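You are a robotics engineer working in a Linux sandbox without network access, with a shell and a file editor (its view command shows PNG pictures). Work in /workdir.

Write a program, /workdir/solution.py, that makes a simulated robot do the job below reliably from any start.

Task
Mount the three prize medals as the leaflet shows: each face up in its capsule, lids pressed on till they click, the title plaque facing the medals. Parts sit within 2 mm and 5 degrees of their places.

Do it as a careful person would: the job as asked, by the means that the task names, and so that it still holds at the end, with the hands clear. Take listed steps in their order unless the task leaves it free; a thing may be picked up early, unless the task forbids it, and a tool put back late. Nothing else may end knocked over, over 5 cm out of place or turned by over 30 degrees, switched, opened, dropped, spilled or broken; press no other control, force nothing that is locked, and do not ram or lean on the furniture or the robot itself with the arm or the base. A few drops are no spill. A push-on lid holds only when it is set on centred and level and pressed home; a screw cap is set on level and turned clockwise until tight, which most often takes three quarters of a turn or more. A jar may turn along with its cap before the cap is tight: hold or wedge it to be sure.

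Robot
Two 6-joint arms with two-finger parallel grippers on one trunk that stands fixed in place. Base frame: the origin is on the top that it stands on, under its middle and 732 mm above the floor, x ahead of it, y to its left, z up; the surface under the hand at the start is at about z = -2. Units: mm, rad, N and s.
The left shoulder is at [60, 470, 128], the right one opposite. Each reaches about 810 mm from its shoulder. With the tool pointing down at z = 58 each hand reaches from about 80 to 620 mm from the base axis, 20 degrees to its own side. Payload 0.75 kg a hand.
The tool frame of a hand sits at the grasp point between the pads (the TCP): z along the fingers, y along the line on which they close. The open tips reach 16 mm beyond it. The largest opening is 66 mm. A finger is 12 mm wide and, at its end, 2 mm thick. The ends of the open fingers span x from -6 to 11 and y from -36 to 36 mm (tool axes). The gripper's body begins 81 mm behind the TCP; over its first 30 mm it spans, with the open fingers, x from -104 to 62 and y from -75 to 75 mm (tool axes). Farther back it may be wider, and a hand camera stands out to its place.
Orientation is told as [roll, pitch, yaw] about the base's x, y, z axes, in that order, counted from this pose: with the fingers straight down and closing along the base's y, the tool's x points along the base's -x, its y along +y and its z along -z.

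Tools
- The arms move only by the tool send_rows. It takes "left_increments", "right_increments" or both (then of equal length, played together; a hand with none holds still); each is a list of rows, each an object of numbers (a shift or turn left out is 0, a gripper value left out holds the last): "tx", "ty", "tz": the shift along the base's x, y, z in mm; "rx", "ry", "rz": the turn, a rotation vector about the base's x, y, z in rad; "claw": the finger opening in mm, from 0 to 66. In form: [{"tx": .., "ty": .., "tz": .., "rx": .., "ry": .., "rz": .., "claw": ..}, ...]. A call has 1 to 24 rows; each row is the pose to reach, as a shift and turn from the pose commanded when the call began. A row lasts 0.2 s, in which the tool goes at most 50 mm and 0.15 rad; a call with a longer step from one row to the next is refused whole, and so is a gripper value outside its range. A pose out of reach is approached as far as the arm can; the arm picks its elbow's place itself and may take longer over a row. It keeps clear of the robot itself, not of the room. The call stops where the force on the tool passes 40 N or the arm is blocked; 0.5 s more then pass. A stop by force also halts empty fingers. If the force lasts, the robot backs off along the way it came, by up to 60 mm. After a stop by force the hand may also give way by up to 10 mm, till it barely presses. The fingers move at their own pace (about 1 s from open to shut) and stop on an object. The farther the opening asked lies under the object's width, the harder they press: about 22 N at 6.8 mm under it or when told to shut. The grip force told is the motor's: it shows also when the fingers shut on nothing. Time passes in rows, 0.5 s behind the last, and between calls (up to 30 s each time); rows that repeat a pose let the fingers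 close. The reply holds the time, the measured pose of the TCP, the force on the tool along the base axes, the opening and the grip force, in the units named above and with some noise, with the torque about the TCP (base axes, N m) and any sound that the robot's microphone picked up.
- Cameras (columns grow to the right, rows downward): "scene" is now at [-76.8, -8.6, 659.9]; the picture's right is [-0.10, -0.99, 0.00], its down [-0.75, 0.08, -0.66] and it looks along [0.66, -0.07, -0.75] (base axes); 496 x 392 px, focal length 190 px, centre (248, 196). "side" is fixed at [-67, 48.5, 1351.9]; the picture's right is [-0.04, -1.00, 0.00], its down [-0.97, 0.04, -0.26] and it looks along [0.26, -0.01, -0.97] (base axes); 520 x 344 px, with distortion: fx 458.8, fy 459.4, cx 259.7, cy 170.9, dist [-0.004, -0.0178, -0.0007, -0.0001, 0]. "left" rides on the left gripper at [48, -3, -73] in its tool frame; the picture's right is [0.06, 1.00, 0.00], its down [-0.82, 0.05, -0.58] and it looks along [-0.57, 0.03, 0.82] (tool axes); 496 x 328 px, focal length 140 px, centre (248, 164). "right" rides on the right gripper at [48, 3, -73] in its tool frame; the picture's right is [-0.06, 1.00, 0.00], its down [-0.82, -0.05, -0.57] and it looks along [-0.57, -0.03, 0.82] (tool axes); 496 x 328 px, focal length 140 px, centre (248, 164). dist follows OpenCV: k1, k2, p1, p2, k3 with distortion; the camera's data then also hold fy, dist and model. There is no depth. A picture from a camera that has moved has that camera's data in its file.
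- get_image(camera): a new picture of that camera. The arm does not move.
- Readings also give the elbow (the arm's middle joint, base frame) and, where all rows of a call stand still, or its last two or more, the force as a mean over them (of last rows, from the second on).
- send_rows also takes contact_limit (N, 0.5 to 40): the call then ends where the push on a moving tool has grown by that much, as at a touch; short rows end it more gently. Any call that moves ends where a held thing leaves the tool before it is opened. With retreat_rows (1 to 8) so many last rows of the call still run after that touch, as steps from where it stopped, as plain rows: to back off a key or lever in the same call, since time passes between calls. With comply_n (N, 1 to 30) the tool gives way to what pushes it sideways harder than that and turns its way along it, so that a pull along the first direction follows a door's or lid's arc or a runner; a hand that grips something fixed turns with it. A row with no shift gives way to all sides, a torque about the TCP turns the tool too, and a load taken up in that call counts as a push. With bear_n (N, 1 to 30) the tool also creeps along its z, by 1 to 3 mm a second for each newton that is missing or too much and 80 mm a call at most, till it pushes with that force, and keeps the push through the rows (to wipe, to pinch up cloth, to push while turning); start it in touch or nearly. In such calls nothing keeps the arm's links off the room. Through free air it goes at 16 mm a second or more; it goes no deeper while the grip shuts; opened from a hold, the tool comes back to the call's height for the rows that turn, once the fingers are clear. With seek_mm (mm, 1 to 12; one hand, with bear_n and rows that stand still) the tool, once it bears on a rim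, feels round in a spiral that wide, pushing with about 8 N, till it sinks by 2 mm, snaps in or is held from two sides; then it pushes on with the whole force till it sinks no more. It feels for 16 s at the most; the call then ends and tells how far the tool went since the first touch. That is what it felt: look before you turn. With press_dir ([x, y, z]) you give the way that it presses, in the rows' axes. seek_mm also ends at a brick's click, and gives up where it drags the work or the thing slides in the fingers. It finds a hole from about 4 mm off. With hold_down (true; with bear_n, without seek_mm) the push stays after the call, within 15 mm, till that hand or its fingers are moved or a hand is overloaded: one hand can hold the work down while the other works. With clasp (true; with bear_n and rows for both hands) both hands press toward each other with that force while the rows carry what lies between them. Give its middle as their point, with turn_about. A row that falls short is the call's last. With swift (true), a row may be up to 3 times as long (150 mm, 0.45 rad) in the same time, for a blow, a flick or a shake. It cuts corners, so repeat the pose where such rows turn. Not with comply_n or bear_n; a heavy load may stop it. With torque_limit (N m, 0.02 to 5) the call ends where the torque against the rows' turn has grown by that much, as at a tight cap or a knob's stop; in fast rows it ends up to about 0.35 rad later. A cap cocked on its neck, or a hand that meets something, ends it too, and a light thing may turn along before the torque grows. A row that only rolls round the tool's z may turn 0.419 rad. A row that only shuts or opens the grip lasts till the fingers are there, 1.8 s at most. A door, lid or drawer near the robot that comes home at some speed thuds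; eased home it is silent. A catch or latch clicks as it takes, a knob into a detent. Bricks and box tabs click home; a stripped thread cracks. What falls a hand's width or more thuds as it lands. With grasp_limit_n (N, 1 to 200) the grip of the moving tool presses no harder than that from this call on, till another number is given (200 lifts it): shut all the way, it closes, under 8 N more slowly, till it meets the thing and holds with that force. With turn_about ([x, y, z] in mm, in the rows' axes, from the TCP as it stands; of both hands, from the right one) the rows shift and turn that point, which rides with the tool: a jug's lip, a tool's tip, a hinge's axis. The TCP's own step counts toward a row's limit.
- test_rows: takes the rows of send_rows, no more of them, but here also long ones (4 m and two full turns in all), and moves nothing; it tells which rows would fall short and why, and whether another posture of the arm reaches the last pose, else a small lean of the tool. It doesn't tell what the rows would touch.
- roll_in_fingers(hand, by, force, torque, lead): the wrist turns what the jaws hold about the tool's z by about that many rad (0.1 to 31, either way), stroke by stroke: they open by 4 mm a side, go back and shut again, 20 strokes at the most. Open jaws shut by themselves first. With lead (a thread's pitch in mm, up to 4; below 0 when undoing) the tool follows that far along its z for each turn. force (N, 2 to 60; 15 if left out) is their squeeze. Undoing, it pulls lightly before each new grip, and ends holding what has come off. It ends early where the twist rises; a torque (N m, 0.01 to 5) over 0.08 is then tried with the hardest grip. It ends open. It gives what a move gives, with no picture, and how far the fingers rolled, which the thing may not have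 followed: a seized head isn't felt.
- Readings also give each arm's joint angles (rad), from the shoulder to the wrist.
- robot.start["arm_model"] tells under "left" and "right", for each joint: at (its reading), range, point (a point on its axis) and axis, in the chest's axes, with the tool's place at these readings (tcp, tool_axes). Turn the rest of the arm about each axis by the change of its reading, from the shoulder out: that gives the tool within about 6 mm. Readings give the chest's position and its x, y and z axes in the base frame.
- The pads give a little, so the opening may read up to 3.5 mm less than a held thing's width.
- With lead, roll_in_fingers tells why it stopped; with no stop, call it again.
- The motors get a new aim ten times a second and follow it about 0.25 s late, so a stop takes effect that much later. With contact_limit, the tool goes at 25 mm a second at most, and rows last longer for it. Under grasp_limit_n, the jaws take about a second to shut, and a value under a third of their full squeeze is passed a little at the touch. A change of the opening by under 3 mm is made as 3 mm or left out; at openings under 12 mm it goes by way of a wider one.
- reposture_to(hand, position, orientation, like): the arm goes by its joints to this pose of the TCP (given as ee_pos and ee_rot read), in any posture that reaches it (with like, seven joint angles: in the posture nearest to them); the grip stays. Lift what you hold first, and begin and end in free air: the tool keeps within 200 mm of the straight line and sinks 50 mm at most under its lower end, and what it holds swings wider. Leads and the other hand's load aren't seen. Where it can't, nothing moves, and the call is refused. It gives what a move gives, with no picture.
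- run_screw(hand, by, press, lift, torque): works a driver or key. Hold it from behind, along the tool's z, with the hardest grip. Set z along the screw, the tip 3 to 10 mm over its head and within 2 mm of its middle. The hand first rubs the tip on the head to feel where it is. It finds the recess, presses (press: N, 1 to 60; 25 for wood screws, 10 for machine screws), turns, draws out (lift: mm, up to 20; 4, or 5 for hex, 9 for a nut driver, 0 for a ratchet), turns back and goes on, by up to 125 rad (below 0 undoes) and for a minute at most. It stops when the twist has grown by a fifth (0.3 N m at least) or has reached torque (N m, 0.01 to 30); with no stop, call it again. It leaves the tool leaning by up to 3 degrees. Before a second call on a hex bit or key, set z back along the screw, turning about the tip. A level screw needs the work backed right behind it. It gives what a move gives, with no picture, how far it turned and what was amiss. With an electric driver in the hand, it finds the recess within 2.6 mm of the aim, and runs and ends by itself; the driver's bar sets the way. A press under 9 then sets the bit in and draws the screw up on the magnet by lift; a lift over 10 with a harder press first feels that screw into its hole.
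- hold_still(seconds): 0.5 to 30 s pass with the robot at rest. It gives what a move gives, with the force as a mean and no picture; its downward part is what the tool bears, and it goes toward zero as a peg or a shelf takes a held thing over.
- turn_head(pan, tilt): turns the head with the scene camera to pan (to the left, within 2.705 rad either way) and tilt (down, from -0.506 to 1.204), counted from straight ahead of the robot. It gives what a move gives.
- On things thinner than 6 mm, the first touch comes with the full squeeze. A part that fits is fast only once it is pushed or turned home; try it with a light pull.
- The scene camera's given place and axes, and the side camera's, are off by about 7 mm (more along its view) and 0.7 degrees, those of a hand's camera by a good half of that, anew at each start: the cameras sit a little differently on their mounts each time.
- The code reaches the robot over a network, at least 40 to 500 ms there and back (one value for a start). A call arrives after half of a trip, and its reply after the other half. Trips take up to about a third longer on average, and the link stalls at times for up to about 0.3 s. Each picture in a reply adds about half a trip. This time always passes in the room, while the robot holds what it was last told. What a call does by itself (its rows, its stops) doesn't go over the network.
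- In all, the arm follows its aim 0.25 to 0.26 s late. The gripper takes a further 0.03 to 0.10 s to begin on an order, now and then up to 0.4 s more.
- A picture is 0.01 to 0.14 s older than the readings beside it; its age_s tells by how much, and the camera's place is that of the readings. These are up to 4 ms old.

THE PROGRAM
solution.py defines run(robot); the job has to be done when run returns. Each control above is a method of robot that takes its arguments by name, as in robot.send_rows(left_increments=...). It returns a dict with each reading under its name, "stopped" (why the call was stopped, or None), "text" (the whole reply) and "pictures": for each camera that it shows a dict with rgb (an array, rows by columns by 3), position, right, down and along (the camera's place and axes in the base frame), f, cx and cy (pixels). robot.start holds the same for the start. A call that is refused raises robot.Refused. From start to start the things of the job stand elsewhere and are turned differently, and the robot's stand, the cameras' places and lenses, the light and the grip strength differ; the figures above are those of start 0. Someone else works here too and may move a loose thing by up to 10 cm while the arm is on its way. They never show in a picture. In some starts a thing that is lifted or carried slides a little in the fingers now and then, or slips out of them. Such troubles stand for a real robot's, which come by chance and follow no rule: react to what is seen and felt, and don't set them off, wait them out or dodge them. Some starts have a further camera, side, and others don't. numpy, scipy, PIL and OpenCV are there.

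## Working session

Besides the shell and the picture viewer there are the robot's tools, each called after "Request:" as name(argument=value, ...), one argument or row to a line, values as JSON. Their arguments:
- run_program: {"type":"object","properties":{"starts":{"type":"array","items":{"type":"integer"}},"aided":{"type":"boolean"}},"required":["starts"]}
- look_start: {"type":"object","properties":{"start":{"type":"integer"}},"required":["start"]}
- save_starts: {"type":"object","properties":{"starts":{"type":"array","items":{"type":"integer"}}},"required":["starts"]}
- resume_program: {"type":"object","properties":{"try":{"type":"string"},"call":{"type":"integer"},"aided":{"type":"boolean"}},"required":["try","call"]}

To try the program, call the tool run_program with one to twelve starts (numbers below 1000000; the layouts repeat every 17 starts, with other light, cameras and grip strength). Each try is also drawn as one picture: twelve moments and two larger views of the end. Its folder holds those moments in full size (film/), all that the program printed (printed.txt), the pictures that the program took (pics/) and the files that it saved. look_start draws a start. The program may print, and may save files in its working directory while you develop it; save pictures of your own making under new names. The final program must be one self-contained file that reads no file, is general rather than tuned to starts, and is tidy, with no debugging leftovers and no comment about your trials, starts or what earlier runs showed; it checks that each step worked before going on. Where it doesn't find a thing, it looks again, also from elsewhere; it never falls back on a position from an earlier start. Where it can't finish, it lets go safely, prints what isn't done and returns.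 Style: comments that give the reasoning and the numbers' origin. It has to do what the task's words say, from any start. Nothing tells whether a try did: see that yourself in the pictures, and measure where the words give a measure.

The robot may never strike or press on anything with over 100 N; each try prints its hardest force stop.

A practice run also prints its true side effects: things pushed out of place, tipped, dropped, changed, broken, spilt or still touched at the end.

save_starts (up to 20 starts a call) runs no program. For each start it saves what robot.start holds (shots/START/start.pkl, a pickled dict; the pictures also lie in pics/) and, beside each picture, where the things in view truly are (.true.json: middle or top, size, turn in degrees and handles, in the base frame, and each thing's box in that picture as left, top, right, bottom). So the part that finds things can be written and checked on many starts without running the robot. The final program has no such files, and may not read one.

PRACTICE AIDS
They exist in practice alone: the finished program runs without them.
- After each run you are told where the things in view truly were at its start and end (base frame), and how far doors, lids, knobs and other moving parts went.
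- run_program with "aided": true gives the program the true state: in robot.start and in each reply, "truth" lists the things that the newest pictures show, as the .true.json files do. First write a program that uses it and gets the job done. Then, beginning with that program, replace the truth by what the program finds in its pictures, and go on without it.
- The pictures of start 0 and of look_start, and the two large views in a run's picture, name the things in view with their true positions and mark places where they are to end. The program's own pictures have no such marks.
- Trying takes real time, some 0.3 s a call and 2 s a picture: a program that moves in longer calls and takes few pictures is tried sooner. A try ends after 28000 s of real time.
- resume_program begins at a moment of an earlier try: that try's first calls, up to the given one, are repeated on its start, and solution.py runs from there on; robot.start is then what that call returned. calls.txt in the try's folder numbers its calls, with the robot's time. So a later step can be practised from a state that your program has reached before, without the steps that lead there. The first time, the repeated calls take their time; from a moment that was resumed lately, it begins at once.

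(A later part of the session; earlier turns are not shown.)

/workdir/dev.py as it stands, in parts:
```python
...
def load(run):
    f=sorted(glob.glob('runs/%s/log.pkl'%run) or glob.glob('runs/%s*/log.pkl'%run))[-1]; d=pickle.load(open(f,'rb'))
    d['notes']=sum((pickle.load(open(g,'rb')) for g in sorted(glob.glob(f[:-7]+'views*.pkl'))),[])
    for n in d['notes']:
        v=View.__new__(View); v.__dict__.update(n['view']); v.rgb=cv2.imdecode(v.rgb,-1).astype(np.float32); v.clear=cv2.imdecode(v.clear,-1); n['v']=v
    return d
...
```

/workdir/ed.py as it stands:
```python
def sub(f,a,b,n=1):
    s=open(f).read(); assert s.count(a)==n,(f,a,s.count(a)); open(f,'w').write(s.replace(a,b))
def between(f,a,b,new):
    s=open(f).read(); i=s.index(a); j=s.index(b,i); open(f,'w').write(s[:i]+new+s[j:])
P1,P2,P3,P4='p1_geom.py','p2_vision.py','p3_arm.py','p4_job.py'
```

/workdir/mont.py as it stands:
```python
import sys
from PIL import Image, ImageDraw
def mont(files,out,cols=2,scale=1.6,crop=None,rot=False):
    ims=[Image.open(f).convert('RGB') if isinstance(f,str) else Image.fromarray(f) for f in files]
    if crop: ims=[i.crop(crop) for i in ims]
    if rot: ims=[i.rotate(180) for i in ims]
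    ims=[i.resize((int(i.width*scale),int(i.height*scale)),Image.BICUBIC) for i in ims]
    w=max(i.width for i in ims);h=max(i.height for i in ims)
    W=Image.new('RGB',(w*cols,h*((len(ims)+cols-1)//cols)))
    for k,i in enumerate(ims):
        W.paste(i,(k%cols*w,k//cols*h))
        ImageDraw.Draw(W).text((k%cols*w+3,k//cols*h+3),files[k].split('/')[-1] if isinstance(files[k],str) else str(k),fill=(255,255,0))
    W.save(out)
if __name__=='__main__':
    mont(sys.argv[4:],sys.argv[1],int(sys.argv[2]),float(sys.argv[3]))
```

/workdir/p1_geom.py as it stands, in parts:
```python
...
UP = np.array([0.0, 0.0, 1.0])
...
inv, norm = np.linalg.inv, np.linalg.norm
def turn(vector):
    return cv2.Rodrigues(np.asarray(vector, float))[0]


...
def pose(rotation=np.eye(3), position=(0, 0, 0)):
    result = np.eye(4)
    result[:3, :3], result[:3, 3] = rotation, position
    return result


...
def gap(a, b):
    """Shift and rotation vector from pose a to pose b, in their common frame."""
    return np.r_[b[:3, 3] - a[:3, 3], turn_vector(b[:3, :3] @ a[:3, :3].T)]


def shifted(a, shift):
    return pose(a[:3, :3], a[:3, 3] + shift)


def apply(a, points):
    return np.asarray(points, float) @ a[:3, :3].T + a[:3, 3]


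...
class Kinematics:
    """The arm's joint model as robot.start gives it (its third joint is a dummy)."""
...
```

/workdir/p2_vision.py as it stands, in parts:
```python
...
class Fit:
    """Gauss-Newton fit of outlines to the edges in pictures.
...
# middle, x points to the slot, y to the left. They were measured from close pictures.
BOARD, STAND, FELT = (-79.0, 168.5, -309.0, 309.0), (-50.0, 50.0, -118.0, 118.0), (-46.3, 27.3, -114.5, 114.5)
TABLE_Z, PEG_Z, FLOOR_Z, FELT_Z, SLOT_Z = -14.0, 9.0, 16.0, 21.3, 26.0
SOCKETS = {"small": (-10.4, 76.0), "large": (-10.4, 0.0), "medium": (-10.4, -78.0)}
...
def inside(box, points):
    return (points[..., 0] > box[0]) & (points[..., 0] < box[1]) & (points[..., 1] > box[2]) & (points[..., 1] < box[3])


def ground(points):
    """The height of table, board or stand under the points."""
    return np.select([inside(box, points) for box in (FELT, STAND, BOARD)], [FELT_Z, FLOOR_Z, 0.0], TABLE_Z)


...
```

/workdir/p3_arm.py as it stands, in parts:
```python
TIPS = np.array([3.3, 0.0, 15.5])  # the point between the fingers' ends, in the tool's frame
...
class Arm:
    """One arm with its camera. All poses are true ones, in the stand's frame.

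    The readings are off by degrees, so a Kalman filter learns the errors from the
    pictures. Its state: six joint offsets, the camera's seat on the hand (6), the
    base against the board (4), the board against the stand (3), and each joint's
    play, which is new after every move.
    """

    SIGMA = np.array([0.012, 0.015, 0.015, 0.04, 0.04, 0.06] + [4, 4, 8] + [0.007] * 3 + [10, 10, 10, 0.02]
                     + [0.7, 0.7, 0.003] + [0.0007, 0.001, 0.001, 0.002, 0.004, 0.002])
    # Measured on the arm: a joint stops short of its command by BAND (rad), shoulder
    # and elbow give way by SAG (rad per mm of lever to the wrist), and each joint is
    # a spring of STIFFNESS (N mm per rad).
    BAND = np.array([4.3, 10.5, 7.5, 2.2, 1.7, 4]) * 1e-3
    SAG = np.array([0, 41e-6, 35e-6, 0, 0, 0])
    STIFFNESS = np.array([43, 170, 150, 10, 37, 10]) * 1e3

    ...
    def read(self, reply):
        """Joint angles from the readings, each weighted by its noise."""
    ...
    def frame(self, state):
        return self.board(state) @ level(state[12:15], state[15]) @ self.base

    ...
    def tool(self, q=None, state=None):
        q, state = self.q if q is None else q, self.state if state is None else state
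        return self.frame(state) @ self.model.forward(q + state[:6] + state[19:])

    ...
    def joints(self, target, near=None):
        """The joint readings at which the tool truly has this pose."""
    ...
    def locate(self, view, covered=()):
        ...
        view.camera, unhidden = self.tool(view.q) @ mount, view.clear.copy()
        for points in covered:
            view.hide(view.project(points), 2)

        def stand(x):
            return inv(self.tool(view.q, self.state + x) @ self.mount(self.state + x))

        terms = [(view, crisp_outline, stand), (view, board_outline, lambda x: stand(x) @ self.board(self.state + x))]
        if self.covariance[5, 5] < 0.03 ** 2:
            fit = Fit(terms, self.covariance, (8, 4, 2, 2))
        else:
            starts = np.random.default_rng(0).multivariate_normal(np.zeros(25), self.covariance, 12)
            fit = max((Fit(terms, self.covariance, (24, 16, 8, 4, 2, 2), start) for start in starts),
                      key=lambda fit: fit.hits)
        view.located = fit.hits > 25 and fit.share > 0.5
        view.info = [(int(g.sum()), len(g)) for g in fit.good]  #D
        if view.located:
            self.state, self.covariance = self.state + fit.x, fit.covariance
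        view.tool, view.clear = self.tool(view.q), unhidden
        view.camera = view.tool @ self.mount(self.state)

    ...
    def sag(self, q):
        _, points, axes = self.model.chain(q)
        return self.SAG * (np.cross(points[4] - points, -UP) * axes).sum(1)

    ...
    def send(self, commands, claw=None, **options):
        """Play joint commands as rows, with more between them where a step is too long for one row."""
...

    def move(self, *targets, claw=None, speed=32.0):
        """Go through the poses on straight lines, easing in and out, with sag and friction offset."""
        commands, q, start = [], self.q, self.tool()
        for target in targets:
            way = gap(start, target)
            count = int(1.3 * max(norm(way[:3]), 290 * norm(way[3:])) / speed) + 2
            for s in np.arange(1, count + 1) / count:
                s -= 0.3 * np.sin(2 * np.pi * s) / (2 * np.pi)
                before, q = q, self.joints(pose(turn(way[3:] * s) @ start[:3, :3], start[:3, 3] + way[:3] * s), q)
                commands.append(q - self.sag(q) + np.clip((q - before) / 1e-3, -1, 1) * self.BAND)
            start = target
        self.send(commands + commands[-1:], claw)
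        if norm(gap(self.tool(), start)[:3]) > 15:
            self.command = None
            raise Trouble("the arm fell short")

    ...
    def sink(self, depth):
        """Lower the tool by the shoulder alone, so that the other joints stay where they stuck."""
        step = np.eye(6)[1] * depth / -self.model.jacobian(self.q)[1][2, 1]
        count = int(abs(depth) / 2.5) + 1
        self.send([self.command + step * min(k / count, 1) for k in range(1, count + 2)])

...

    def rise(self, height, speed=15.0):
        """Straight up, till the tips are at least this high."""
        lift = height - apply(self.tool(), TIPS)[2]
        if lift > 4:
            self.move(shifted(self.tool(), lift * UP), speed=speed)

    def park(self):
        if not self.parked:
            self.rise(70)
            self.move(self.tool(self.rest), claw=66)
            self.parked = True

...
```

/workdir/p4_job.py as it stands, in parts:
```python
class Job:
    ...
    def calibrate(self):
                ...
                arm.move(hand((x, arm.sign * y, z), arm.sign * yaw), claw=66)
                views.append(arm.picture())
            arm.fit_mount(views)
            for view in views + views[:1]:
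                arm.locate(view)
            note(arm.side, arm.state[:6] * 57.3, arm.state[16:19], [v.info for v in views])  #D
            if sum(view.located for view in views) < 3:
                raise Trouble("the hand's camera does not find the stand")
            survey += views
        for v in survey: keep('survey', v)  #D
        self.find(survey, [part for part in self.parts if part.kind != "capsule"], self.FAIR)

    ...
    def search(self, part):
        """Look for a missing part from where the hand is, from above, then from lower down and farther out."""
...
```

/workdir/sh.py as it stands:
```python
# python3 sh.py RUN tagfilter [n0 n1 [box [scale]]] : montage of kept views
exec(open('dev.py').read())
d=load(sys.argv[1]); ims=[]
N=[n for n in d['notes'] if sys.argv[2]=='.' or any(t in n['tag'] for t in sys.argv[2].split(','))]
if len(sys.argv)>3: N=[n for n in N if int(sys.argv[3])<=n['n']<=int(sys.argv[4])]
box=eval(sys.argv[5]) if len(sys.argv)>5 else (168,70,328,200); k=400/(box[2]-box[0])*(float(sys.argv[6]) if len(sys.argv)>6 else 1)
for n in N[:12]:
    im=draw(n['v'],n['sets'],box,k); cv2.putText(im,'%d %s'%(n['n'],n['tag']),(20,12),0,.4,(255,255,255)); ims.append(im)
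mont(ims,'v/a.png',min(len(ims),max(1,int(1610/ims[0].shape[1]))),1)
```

```bash
cd /workdir && awk '$1>=230 && $1<=365' runs/021_start6/notes.txt | grep -E "pre|PLAN" | sed -E "s/ +/ /g" | cut -c1-170; python3 sh.py 021_start6 measure,pre 230 330 "(148,50,348,200)"; awk '$1>=232 && $1<=236' runs/021_start7/notes.txt | cut -c1-300
```

```text
235 pre [ 0.1 0. -0. ] 0.94 err [-1.6 -0.7 1.4] miss [-0.7 6.7 -5. -2.7 1.1 5.6] trim [-0. 6. -0.7 0.5 4.4 -0.7]
237 pre [ 0. -0.1 -0.1] 0.96 err [-0.2 -0.9 1.7] miss [ 1. 4.5 -1.3 -2.1 -1.5 -2.2] trim [ 0.6 8.7 -1.5 -0.7 3.5 -2.1]
239 pre [-0.1 0.1 -0.1] 0.98 err [ 0. -0.1 1.8] miss [ 0.1 -1.5 8.9 -0.5 -7.2 1.6] trim [ 0.7 7.8 3.9 -1. -0.8 -1.1]
241 pre [ 0.1 -0. 0.1] 0.94 err [-1.3 0.4 1.5] miss [-2. -0.3 6.8 -1.1 -7.2 -2.5] trim [-0.5 7.6 7.9 -1.7 -5.1 -2.6]
243 pre [-0.1 -0. -0. ] 0.92 err [0.7 1.9 1.9] miss [-1. -0.2 6.3 1.4 4.7 2.5] trim [-1.2 7.5 11.7 -0.9 -2.3 -1.1]
245 pre [-0. 0.2 -0.1] 0.94 err [ 0.4 -3.8 1.4] miss [ 2.6 4.8 -2. 1.2 -12.4 -2.1] trim [ 0.4 10.4 10.6 -0.1 -9.7 -2.4]
247 pre [ 0.1 -0. 0.1] 0.96 err [-0.3 -1. 1.5] miss [-0.2 7.3 -6.3 0.5 2.2 -0.4] trim [ 0.3 14.8 6.8 0.2 -8.4 -2.6]
249 pre [ 0.1 -0. -0. ] 0.96 err [ 0.2 -0.6 1.5] miss [ 0.3 3.6 0.6 0.8 -2.4 -4.5] trim [ 0.4 16.9 7.1 0.6 -9.9 -5.4]
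249 PLAN medium medal 0.89 left yaw -59.98 lean 0.12 direct True
258 pre [ 0.1 -0.3 -0. ] 0.96 err [ 0.4 -3.5 6.5] miss [ 1.2 5.3 13.4 0. -9.1 -1.1] trim [ 0.7 7.4 4.2 1.6 -1.7 -9.4]
260 pre [-0. 0.1 -0.1] 0.92 err [ 0. -3.3 6.5] miss [ 0.5 8.3 7.6 -0.5 -5.3 -0.3] trim [ 1.1 12.4 8.8 1.3 -4.8 -9.6]
262 pre [ 0.1 -0.1 -0.1] 0.94 err [ 0.1 -2.4 6.8] miss [ 1.7 12.2 0.6 0.4 -0.2 1. ] trim [ 2.1 19.8 9.1 1.6 -4.9 -9. ]
264 pre [ 0. -0.1 -0. ] 0.94 err [-0.3 -3. 6.5] miss [-0.2 9.3 7.1 2.5 -5.9 -4.7] trim [ 2. 20. 13.4 3.1 -8.5 -11.8]
266 pre [-0. -0. -0.1] 0.94 err [ 1.2 -2.5 7.2] miss [ 6.1 9.1 5.2 -8.4 -3.5 2. ] trim [ 5.6 20. 16.5 -2. -10.6 -10.6]
268 pre [ 0. -0.1 -0. ] 0.92 err [ 0.9 -1.6 6.9] miss [ 1.7 15.4 -4.5 5. 4.9 1.3] trim [ 6.6 20. 13.9 1. -7.6 -9.8]
270 pre [0. 0.2 0.1] 0.96 err [-0.4 -2. 6.7] miss [ 1. 17.3 -8.4 0.2 8. -2.4] trim [ 7.2 20. 8.8 1.1 -2.8 -11.3]
272 PLAN medium medal 1.25 left yaw -88.67 lean 0.12 direct True
280 pre [ 0.1 -0.1 0.1] 0.52 err [-1.2 -1.2 2.7] miss [-2.5 2.2 5.9 2.8 -7.6 -0.6] trim [ -0.7 5.1 1.5 2.8 -1.8 -10. ]
282 pre [ 0.1 -0. 0. ] 0.54 err [-0.3 -0.7 2.9] miss [ 0.4 1.6 6.7 0.2 -6.7 2.8] trim [-0.4 6.1 5.5 2.9 -5.7 -8.3]
284 pre [-0.2 0. 0.1] 0.52 err [ 1.1 -1.7 2.7] miss [ 1. 1.1 7. -0.4 -1.5 -0.9] trim [ 0.1 6.7 9.7 2.7 -6.7 -8.8]
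286 pre [ 0.1 0.1 -0. ] 0.50 err [0.1 0.1 3. ] miss [ 3.3 3.9 1.2 -3.9 -3.5 6.9] trim [ 2.1 9.1 10.4 0.3 -8.8 -4.7]
288 pre [ 0. -0.1 0.1] 0.52 err [-0.7 -1. 2.5] miss [-1.8 8.8 -7.1 0.9 8.7 -2.9] trim [ 1.1 14.4 6.2 0.9 -3.6 -6.4]
290 pre [-0. -0. 0.] 0.50 err [ 1.2 -1.1 2.7] miss [ 2.7 2.7 3.4 -1.2 1.5 1.1] trim [ 2.7 16. 8.2 0.2 -2.7 -5.8]
292 pre [-0.1 0. 0. ] 0.50 err [0.3 0.2 2.9] miss [ 1.3 3.9 1.8 0.8 -4.3 -1.1] trim [ 3.5 18.4 9.3 0.7 -5.3 -6.4]
294 pre [ 0. 0.1 -0. ] 0.50 err [-0.6 -0.1 2.8] miss [ 1.6 2.7 3.6 -2.2 -7.3 3.9] trim [ 4.5 20. 11.5 -0.7 -9.7 -4.1]
294 PLAN medium medal 0.55 right yaw 97.05 lean 0.12 direct True
303 pre [0. 0.1 0.1] 0.92 err [ 0.6 -0.2 2.8] miss [ 3.2 6.1 1.3 -6.4 -6.4 2.8] trim [ 0.1 5.1 2.4 -1.9 -1.3 2.1]
305 pre [-0. 0.2 -0. ] 0.96 err [0.6 0.1 2.6] miss [-0.8 3.6 4.9 2.2 -7.9 -1.5] trim [-0.4 7.2 5.3 -0.6 -6.1 1.2]
307 pre [0.1 0.1 0. ] 0.96 err [0.9 1.4 2.7] miss [-0.7 1.9 7.1 2.4 -3.6 -5.2] trim [-0.8 8.4 9.6 0.9 -8.2 -1.9]
309 pre [-0. 0. 0.] 0.96 err [ 0.7 -0.4 2.7] miss [-0.1 6.2 -0.5 2.2 -4.2 -9.3] trim [ -0.9 12.1 9.3 2.2 -10.7 -7.5]
311 pre [-0.1 0. 0. ] 0.94 err [1.1 0.8 2.8] miss [ 0.9 3.7 3.5 0.4 -2.4 1.9] trim [ -0.3 14.3 11.4 2.5 -12.2 -6.4]
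313 pre [-0. -0. -0.] 0.96 err [ 3.5 -1.2 -1.2] miss [ 7.4 -1.6 -1.2 -1.4 3.7 7.5] trim [ 4.1 13.3 10.6 1.6 -9.9 -1.9]
315 pre [ 0. 0. -0.1] 0.96 err [ 3.8 -1.4 -1.1] miss [ 5.1 -2.5 1.3 6.2 -0.1 1.2] trim [ 7.2 11.8 11.4 5.4 -10. -1.1]
317 pre [-0. -0.1 -0.1] 0.96 err [ 3.6 -1.5 -1. ] miss [ 5.7 3.3 -9.5 3. 13.5 -1.3] trim [10.6 13.8 5.8 7.1 -1.9 -1.9]
317 PLAN medium medal 0.31 right yaw 82.51 lean 0.12 direct True
325 pre [ 0.1 0.1 -0.1] 0.94 err [0.6 0.8 2.8] miss [-0.7 3.2 6.2 3.4 -5.7 -4.9] trim [-1.2 4.3 2.2 1.9 -4.5 -1.1]
327 pre [-0.1 0.2 0. ] 0.98 err [0.7 0.2 3. ] miss [ 1.6 3. 7.4 -2.7 -9.3 -2. ] trim [ -0.2 6.1 6.6 0.3 -10.1 -2.3]
329 pre [-0. 0. -0.] 0.98 err [0.6 0.7 3. ] miss [ 0.2 3.1 7. 0.4 -8.1 -0.9] trim [ -0.1 8. 10.8 0.5 -15. -2.9]
331 pre [ 0.1 -0. 0. ] 0.96 err [ 0.5 -0.2 2.8] miss [-1. 11.6 -8.7 4. 9.2 0.3] trim [-0.7 15. 5.6 2.9 -9.4 -2.7]
333 pre [-0.1 0.1 -0. ] 0.94 err [ 0.7 -0.8 2.9] miss [ 2.1 7.2 -0.6 -1.4 -5.5 2.5] trim [ 0.6 19.3 5.2 2.1 -12.7 -1.2]
335 pre [0.1 0.1 0.2] 0.98 err [-0.3 0.2 2.9] miss [ -1. 1.8 8.6 0.7 -13.3 -5.4] trim [ 0. 20. 10.4 2.5 -20. -4.4]
337 pre [-0. -0. -0.1] 0.98 err [2.3 1.9 2.9] miss [2.3 3.4 5.2 0.9 2.4 2.7] trim [ 1.4 20. 13.5 3. -18.5 -2.8]
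339 pre [0. 0.3 0.1] 0.92 err [ 1.1 -0.9 2.7] miss [ 1.2 7.8 -3.7 3.1 2.2 -5. ] trim [ 2.1 20. 11.3 4.8 -17.2 -5.8]
339 PLAN medium medal 0.91 left yaw -88.85 lean 0.12 direct True
348 pre [-0.1 -0. 0.2] 0.90 err [ 0.9 -1.1 2.8] miss [ 2.4 -0.8 12.3 -6. -9.9 -0.6] trim [ 0.9 4.9 0.1 -0. 0.9 0.6]
350 pre [0. 0.4 0.2] 0.88 err [ 0.4 -0.7 2.5] miss [ 0.5 4.6 -0.7 0.6 0.9 -2.7] trim [ 1.2 7.7 -0.3 0.3 1.4 -1. ]
352 pre [0.1 0. 0.1] 0.90 err [ 1.3 -0.1 2.3] miss [ 1.9 -0.6 8.6 0.5 -7.8 -0.7] trim [ 2.4 7.3 4.8 0.6 -3.3 -1.4]
354 pre [0. 0.1 0.1] 0.88 err [-0.8 -0.7 2.3] miss [-1.6 4.8 -0.5 0.3 -1.1 2.5] trim [ 1.4 10.2 4.5 0.7 -4. 0.1]
356 pre [-0.1 -0.2 -0.1] 0.92 err [-0.1 -0.3 2.4] miss [-1.1 1.9 3.4 -0.4 -4.2 -0.9] trim [ 0.7 11.3 6.6 0.5 -6.5 -0.4]
358 pre [ 0.1 -0. 0. ] 0.90 err [ 0.1 -0.4 2.3] miss [-0.2 3.5 1. -0.5 -1.7 -1.7] trim [ 0.6 13.4 7.2 0.2 -7.6 -1.5]
360 pre [-0. -0.1 0.1] 0.88 err [1.1 0.5 2.2] miss [ 1.9 4.3 -0.9 2.8 0.4 -2.1] trim [ 1.7 16. 6.6 1.8 -7.3 -2.8]
362 pre [-0.1 -0. -0.1] 0.85 err [ 0.4 -0.3 2.3] miss [ 0.7 3.5 1. -0.8 -2.6 -0.3] trim [ 2.2 18.1 7.2 1.3 -8.9 -2.9]
362 PLAN medium medal 1.11 right yaw 96.87 lean -0.25 direct True
232   free fit [-113.5 -224.3  -13.3] 0.80 0.94
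232   measure 0.91 87 at [-113.5 -224.3  -13.4] t0.1 TRUE [-112.1 -226.   -14.1] t0 [(7, 12), (43, 49)]
234   pre [ 0.1 -0.2  0.1] 0.96 err [ 2.5  0.6 10.1] miss [  0.7  27.7   7.4  10.9 -23.1  -7.3] trim [  2.4  19.1   3.8  -0.4 -15.5  -5. ]
235    !! send_rows None stopped in row 9 (right hand): the force on the tool passed its limit at 55 N (the readings are from after the stop); the commanded pose is now the measured one
235 TROUBLE large lid Trouble('the arm stopped: stopped in row 9 (right hand): the force on the tool passed its limit at 55 N (the readings are from after the stop); the commanded pose is now the measured one')
```

View /workdir/v/a.png

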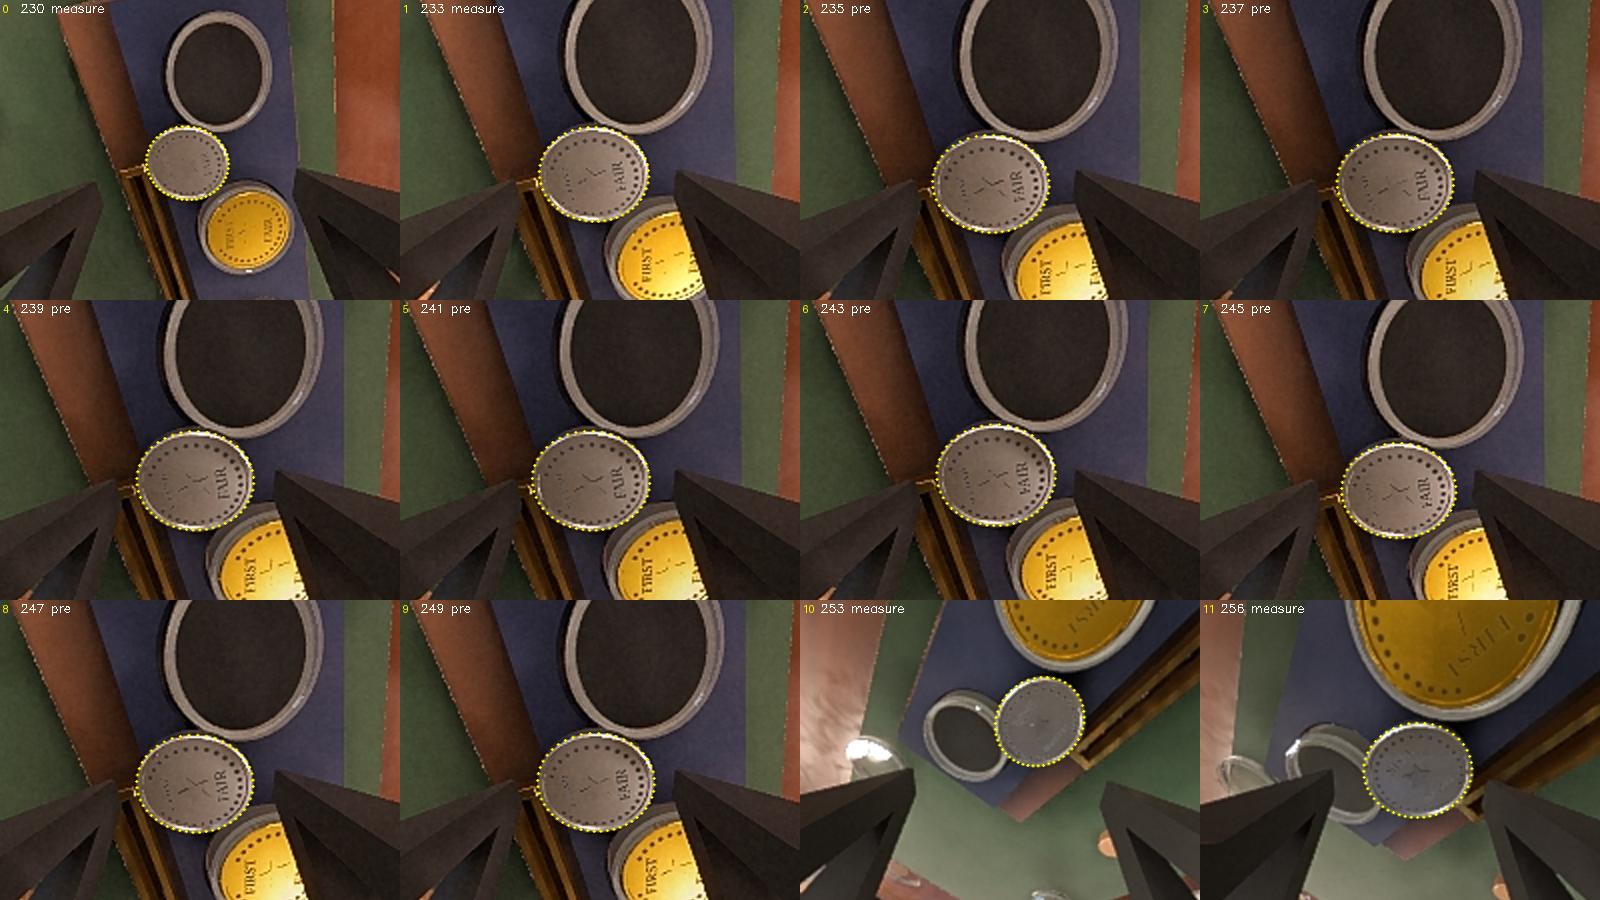

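```bash
cd /workdir && python3 sh.py 021_start7 measure,pre 229 246 "(0,0,496,328)" 1.3; cp v/a.png v/b.png; python3 - <<'EOF'
import glob,cv2
from mont import mont
ims=[cv2.resize(cv2.imread(f)[...,::-1],None,fx=1.6,fy=1.6,interpolation=cv2.INTER_CUBIC) for f in ['runs/021_start7/pics/003_scene.png','start0/pics/000_side.png']]
mont(ims,'/workdir/v/a.png',2,1)
EOF
```

```text
(no output)
```

View /workdir/v/b.png

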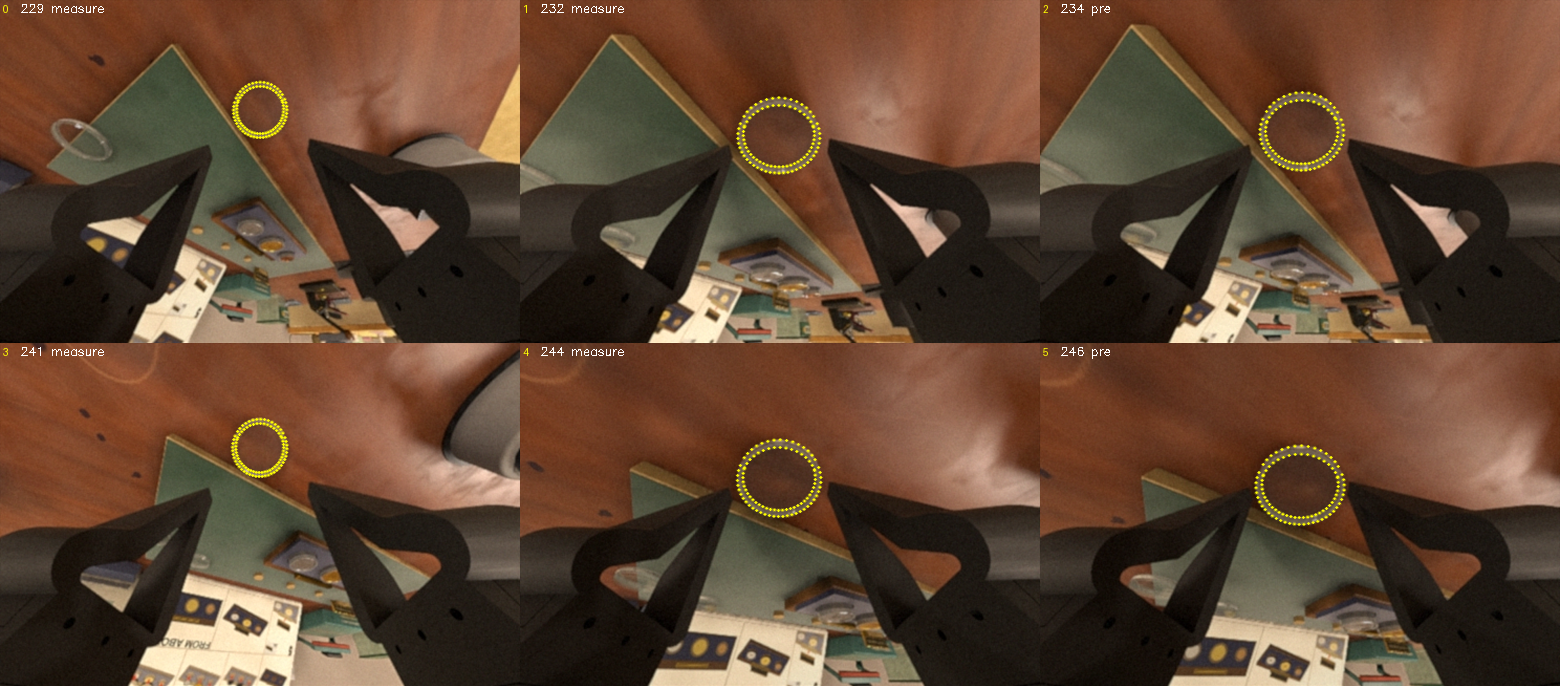

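View /workdir/v/a.png

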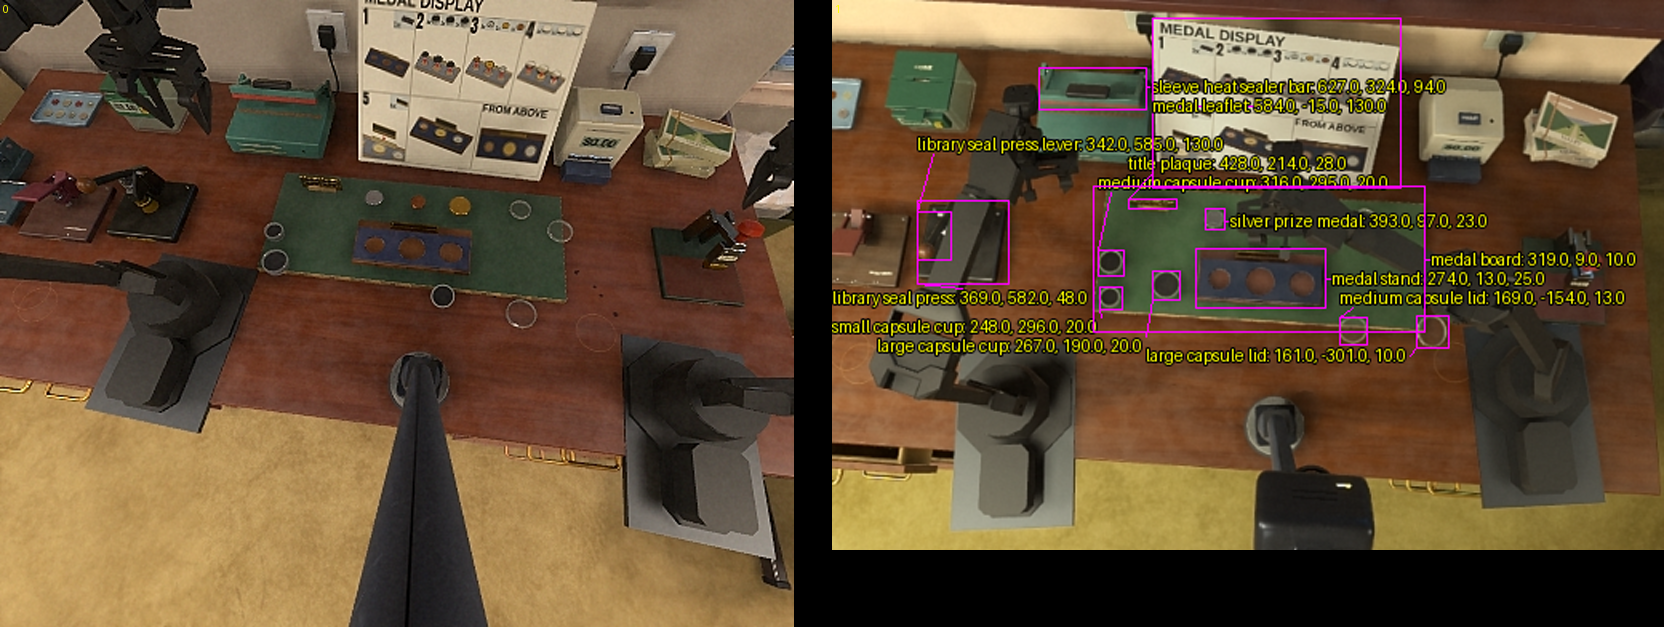

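View /workdir/runs/021_start7/film.png

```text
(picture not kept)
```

```bash
cd /workdir && cat > t5.py <<'EOF'
exec(open('dev.py').read())
d=pickle.load(open('runs/021_start8/log.pkl','rb')); r=d['calls'][-2][2]
for s in('left','right'): print(s,r[s+'_joint angles'],r[s+'_ee_pos'],r[s+'_ee_rot'])
print(Kinematics(d['start'],'left').limits.T)
d=pickle.load(open('runs/021_start9/log.pkl','rb')); r=d['calls'][103][2]; print(r['text'][:900])
d=pickle.load(open('runs/021_start7/log.pkl','rb'))
for i in (230,232,234): print(d['calls'][i][2]['right_force'])
d=pickle.load(open('runs/021_start6/log.pkl','rb'))
for i in range(299,317,2): print(d['calls'][i][2].get('right_force'))
import re
E=[]
for f in glob.glob('runs/02[01]*/notes.txt'):
    d=pickle.load(open(f[:-9]+'log.pkl','rb')); k=0
    for l in open(f):
        if 'PLAN' in l: k=0; side=l.split()[5]
        if ' pre ' in l:
            n=int(l.split()[0]); e=np.array(re.search(r'err \[(.*?)\]',l)[1].split(),float); 
            if '021_start6' not in f or n<228: E.append([k,*e,d['calls'][n-2][2][side+'_force'][2]])
            k+=1
E=np.array(E); print(len(E))
for k in range(5): e=E[E[:,0]==k]; print(k,len(e),np.percentile(e[:,3],[0,5,50,95,100]),np.percentile(abs(e[:,2]),[50,95,100]),np.percentile(e[:,4],[0,50,95,100]))
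print(E[(E[:,3]>2)|(E[:,4]>7)])
EOF
python3 t5.py
```

```text
left [0.173, -0.424, 0.0, 1.944, 0.002, 1.614, 0.173] [288.5, 429.5, 241.3] [-0.003, -0.007, 0.0]
right [0.958, 1.018, 0.0, 0.447, 0.271, 1.81, 1.112] [338.1, 16.2, 75.8] [0.007, 0.297, -0.106]
[[-3.05 -1.82  0.03 -3.05 -1.83 -3.05]
 [ 3.05  1.22  3.11  3.05  2.2   3.05]]
clock: 172.9
left_ee_pos: [290.4, 430.8, 239.7]
left_ee_rot: [0.0, 0.005, 0.0]
left_force: [-3.9, 0.1, -3.1]
left_torque: [0.06, -0.02, 0.08]
left_gripper_width: 65.9
left_finger_force: 0.1
left_joint angles: [0.169, -0.408, 0.0, 1.937, 0.0, 1.618, 0.168]
left_elbow: [-3.9, 481.1, 426.8]
right_ee_pos: [102.1, -24.1, 25.6]
right_ee_rot: [-0.028, -0.042, 1.529]
right_force: [0.9, 1.2, 1.6]
right_torque: [-0.08, -0.02, 0.04]
right_gripper_width: 59.0
right_finger_force: 0.0
right_joint angles: [1.489, 0.433, 0.0, 1.663, -0.031, 1.004, -0.023]
right_elbow: [75.1, -290.9, 375.0]
right hand out of reach, approached as far as the arm can: row 7 (row 7: the arm would meet the robot's body; short by 4.0 mm and 0.0 rad)
right joints allow a turn about the tool's z of: [0.175, 0.0]
chest position: [0.0, 0.1, 128.0]
chest axes: [[1.0, 0.0, 0.0], [0.0, 1.0, 0.0], [0.0, 0.0, 1.0]]
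head pan, tilt: [-0.
[-0.5, -2.3, 10.1]
[-4.8, -10.1, 35.8]
[0.1, 1.6, 3.1]
[1.5, 1.2, 3.5]
[1.5, 1.7, 10.8]
[-0.1, -0.6, 7.1]
[0.5, -0.6, 10.0]
[-0.8, 0.6, 14.3]
[0.0, -0.8, 17.3]
[3.4, 0.2, 14.6]
[2.8, 0.9, 15.1]
[3.7, 1.3, 13.8]
212
0 125 [-1.5 -1.2  0.3  1.7 10.1] [0.5  1.58 2.7 ] [ 1.    2.7   3.68 35.8 ]
1 55 [-2.1  -1.14  0.3   1.93  2.5 ] [0.4 1.3 2.9] [1.3  2.4  3.33 3.6 ]
2 21 [-1.4 -1.4  0.   1.4  1.6] [0.6 1.5 1.8] [1.5 2.3 3.3 3.4]
3 8 [-1.3  -1.12 -0.4   1.36  1.5 ] [1.   1.96 2.1 ] [1.2  2.5  2.67 2.7 ]
4 3 [-0.2  -0.18  0.    0.81  0.9 ] [0.3  0.75 0.8 ] [2.2  2.8  3.25 3.3 ]
[[ 0.   0.1  0.6  2.6  2.7]
 [ 1.   1.1 -0.   2.5  1.9]
 [ 0.   1.9 -0.5  2.1  3. ]
 [ 1.   0.5 -0.7  2.3  2.8]
 [ 0.   2.5  0.6 10.1 35.8]]
```

```bash
cd /workdir && cat > t5.py <<'EOF'
import re,glob,numpy as np
for f in sorted(glob.glob('runs/02[01]*/notes.txt')+glob.glob('runs/019*/notes.txt')):
    o=[]
    for l in open(f):
        if 'PLAN' in l: w=l.split(); o.append('| '+w[2][0]+w[3][0])
        if ' held [' in l:
            h=np.array(re.search(r'held \[(.*?)\]',l)[1].split(),float); 
            if o[-1][0]=='|' or abs(h[2]-last)>0.5: o.append('%.1f'%h[2])
            last=h[2]
        if 'TROUBLE' in l and 'left the tool' in l: o.append('OUT'+re.search(r'row (\d+)',l)[1])
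    s=' '.join(o); print(f[5:16],re.sub(r'(\| \w\w )+(?=\|)','',s))
EOF
python3 t5.py
```

```text
019_start0/ | lc 24.7 | sc 26.1 | mc 26.4 25.5 | lm 16.0 15.2 | sm 19.9 OUT2 | mm 17.1 | ll 13.0 | sl 19.0 | ml 15.6 | tp 35.4 37.1 39.1 40.1 41.9
019_start1/ | lc 25.5 24.5 | lc 25.3 | sc 24.2 | mc 24.0 | mc 26.0 | lm 17.1 | sm 16.8 | mm 16.2 | ll 19.3 | sl 19.1 | ml 19.0 | tp 38.4 | tp
019_start2/ | lc 25.0 | sc 25.7 | mc 24.8 | mc 25.2 | lm 17.6 | sm 18.7 OUT3 | mm 16.7 | ll 19.1 | sl 19.8 | ml 19.0 | tp OUT5 | tp 35.6 38.7 | tp
019_start3/ | lc 25.7 | mc 25.0 | mm 16.7 15.9 | ml 19.4 | tp 35.9
020_start1/ | lc 24.9 | sc 24.5 | mc 23.7 | mc 24.5 | lm 17.2 | sm 18.1 | mm 16.8 | ll 19.1 | sl 19.4 | ml 19.0 | tp 35.6
020_start15 | lc 26.4 | sc 26.9 | mc 24.5 | mc 25.8 | lm 17.3 | sm 17.6 | mm 16.6 | ll 18.4 | sl 18.1 | ml 19.6 | tp 34.3
020_start16 | lc 25.9 | sc 25.9 | mc 26.9 | lm OUT5 | lm 16.5 | sm OUT5 | sm 17.5 | mm 16.8 OUT5 | mm 18.3 | ll 19.8 | sl 19.2 | sl 19.7 | ml 20.0 | tp 36.4
020_start3/ | lc 26.5 | sc 10.7 9.6 8.1 | sc 25.0 | mc 26.3 | lm 16.5 | sm 17.3 | mm 18.5 OUT3 | ll 19.6 | sl 19.5 | ml 19.9 | tp 36.7
020_start4/ | lc 25.1 | sc 25.8 | mc 26.1 | lm 17.0 16.4 | sm 17.5 | mm 16.2 15.6 | ll 18.6 | sl 19.2 | ml 18.8 | tp 34.6
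020_start5/ | lc 24.5 23.5 | sc 25.6 | mc 26.2 | mc 26.3 | lm 16.8 | sm 17.5 | mm 17.4 | ll 19.8 | sl 19.6 | ml 18.7 | tp 34.2
021_start10 | lc 26.0 | sc 25.8 | mc 26.3 | lm 16.6 | sm 17.2 | mm 17.0 16.3 | ll 19.4 18.4 | sl 18.6 | sl 20.4 | ml 18.6 | tp 34.8
021_start11 
021_start6/ | lc 26.5 | sc 25.6 | mc 24.6 | lm 17.6 OUT5 | sm 18.2 | mm 17.6 OUT15 | ll 19.8 | sl 19.2 | tp 35.6
021_start7/ | lc 27.0 | sc 25.7 | mc 25.8 | lm 16.5 | sm 18.3 | mm 16.0 | ll 19.7 | sl 19.2 | sl 20.3 | ml 20.0 | tp 34.6
021_start8/ | lc 26.5 | sc 26.4 | mc 25.8 | mc 26.5 | lm 17.0 | sm 17.3 | mm 17.4 | ll 19.5 | sl 19.4 | ml 19.3 | tp
021_start9/ | lc 25.5 | sc 25.3 | mc 25.8 27.4 | mc 25.1 | lm 17.5 | sm 17.3 17.9 | mm 18.1 OUT3 | ll 21.3 | sl 19.2 | ml 18.6 | tp 35.2
```

```bash
cd /workdir && cat > t5.py <<'EOF'
import re,glob,pickle,numpy as np
for f in sorted(glob.glob('runs/02[01]*/log.pkl')+glob.glob('runs/019*/log.pkl')):
    C=pickle.load(open(f,'rb'))['calls']
    for i,(n,k,r) in enumerate(C):
        if 'left the tool' in str(r.get('stopped')):
            s='left' if 'left_increments' in k else 'right'; g=max(j for j in range(i) if C[j][1].get('grasp_limit_n'))
            G=C[g][2]; print(f[5:16],i,'calls since grip',i-g,'rows',len(k[s+'_increments']),r['stopped'][11:17],'dt %.1f'%(r['clock']-G['clock']),'moved',np.round(np.subtract(r[s+'_ee_pos'],G[s+'_ee_pos'])),'w',[(c[2][s+'_gripper_width'],c[2][s+'_finger_force']) for c in C[g:i+1] if 'clock' in c[2] and s+'_force' in c[2]][-4:])
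EOF
python3 t5.py
```

```text
019_start0/ 177 calls since grip 13 rows 2 row 2  dt 17.7 moved [-118.   93.   22.] w [(30.2, 10.8), (30.2, 10.4), (30.2, 11.3), (5.4, 0.1)]
019_start2/ 187 calls since grip 9 rows 3 row 3  dt 13.4 moved [-120.   88.   22.] w [(30.2, 10.8), (30.2, 10.6), (30.2, 11.0), (19.1, 0.1)]
019_start2/ 386 calls since grip 1 rows 5 row 5  dt 2.4 moved [ 0.  1. 24.] w [(3.5, 13.0), (0.0, 24.4)]
020_start16 134 calls since grip 1 rows 5 row 5  dt 2.0 moved [-1. -1. 20.] w [(44.5, 10.8), (19.8, 0.1)]
020_start16 188 calls since grip 1 rows 5 row 5  dt 2.0 moved [ 0. -0. 23.] w [(30.4, 11.3), (0.0, 8.1)]
020_start16 256 calls since grip 3 rows 18 row 5  dt 4.3 moved [ -9. -23.  38.] w [(37.4, 11.1), (37.4, 10.8), (0.0, 0.0)]
020_start3/ 232 calls since grip 15 rows 3 row 3  dt 21.4 moved [-113. -178.   23.] w [(37.4, 10.3), (37.4, 9.8), (37.4, 9.7), (13.7, 0.1)]
021_start6/ 126 calls since grip 6 rows 10 row 5  dt 10.8 moved [-114.  102.   38.] w [(44.7, 9.7), (44.7, 9.9), (44.7, 9.4), (23.8, 0.0)]
021_start6/ 187 calls since grip 3 rows 18 row 15 dt 6.8 moved [-138. -155.   40.] w [(37.4, 9.2), (37.4, 8.9), (13.2, 0.1)]
021_start9/ 232 calls since grip 9 rows 3 row 3  dt 13.5 moved [-119. -179.   25.] w [(37.4, 9.8), (37.4, 10.0), (37.4, 10.0), (25.6, 0.0)]
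```

```bash
cd /workdir && cat > e.py <<'EOF'
from ed import *
sub(P2,'''BOARD, STAND, FELT = (-79.0, 168.5, -309.0, 309.0), (-50.0, 50.0, -118.0, 118.0), (-46.3, 27.3, -114.5, 114.5)
''','''BOARD, STAND = (-79.0, 168.5, -309.0, 309.0), (-50.0, 50.0, -118.0, 118.0)
FELT, SLOT_FRAME = (-46.3, 27.3, -114.5, 114.5), (32.0, 45.6, -48.8, 48.8)
''')
sub(P2,'''    return np.select([inside(box, points) for box in (FELT, STAND, BOARD)], [FELT_Z, FLOOR_Z, 0.0], TABLE_Z)
''','''    return np.select([inside(box, points) for box in (SLOT_FRAME, FELT, STAND, BOARD)],
                     [SLOT_Z, FELT_Z, FLOOR_Z, 0.0], TABLE_Z)
''')
# --- first localisation
sub(P3,'np.array([0.012, 0.015, 0.015, 0.04, 0.04, 0.06]','np.array([0.012, 0.015, 0.015, 0.05, 0.05, 0.06]')
between(P3,'        if self.covariance[5, 5] < 0.03 ** 2:','        view.info =','''        fit, least = Fit(terms, self.covariance, (8, 4, 2, 2)), 0.5
        if self.covariance[5, 5] > 0.03 ** 2:  # nothing is learnt yet: the edges may lie 50 px off
            least = 0.6
            for start in np.random.default_rng(0).multivariate_normal(np.zeros(25), self.covariance, 150):
                if fit.share < 0.72 or fit.hits < 100:
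                    fit = max(fit, Fit(terms, self.covariance, (24, 16, 8, 4, 2, 2), start), key=lambda fit: fit.hits)
        view.located = fit.hits > 25 and fit.share > least
''')
sub(P4,'''            survey += views
''','''            survey, stand = survey + views, inv(arm.frame(arm.state))
''')
# --- moves at the limit of reach
between(P3,'    def move(self','        self.send(commands + commands[-1:], claw)','''    def leg(self, q, target, speed):
        """Postures from q to a pose, easing in and out: on the straight line, or by the joints if it is out of reach."""
        start, end = self.tool(q), self.joints(target)
        way = gap(start, target)
        count = int(1.3 * max(norm(way[:3]), 290 * norm(way[3:])) / speed) + 2
        shares = np.arange(1, count + 1) / count
        shares -= 0.3 * np.sin(2 * np.pi * shares) / (2 * np.pi)
        by_joints = [q + (end - q) * share for share in shares]
        try:
            return [self.joints(pose(turn(way[3:] * share) @ start[:3, :3], start[:3, 3] + way[:3] * share), near)
                    for share, near in zip(shares, by_joints)]
        except Trouble:
            return by_joints

    def move(self, *targets, claw=None, speed=32.0):
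        """Go through the poses, with sag and friction offset."""
        path = [self.q]
        for target in targets:
            path += self.leg(path[-1], target, speed)
        commands = [q - self.sag(q) + np.clip((q - before) / 1e-3, -1, 1) * self.BAND
                    for before, q in zip(path, path[1:])]
''')
sub(P3,'if norm(gap(self.tool(), start)[:3]) > 15:','if norm(gap(self.tool(), targets[-1])[:3]) > 15:')
between(P3,'    def rise(self','    def park(','''    def rise(self, height, speed=15.0):
        """Up till the tips are at least this high: straight, or by the shoulder alone if the arm is stretched."""
        lift = height - apply(self.tool(), TIPS)[2]
        if lift > 4 and self.q[2] < 0.65:
            self.sink(-lift)
        elif lift > 4:
            self.move(shifted(self.tool(), lift * UP), speed=speed)

''')
EOF
python3 e.py; grep -n "joints(" p3_arm.py p4_job.py
```

```text
p3_arm.py:83:    def joints(self, target, near=None):
p3_arm.py:180:        commands = [self.joints(shifted(target, z * UP - 10 * unit(way))) for z in (70, 0)]
p3_arm.py:201:        start, end = self.tool(q), self.joints(target)
p3_arm.py:208:            return [self.joints(pose(turn(way[3:] * share) @ start[:3, :3], start[:3, 3] + way[:3] * share), near)
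p3_arm.py:227:        q = self.joints(target, self.q)
p3_arm.py:228:        up = self.joints(shifted(target, rise * UP), q) - q
p4_job.py:193:            q = arm.joints(tool)
```

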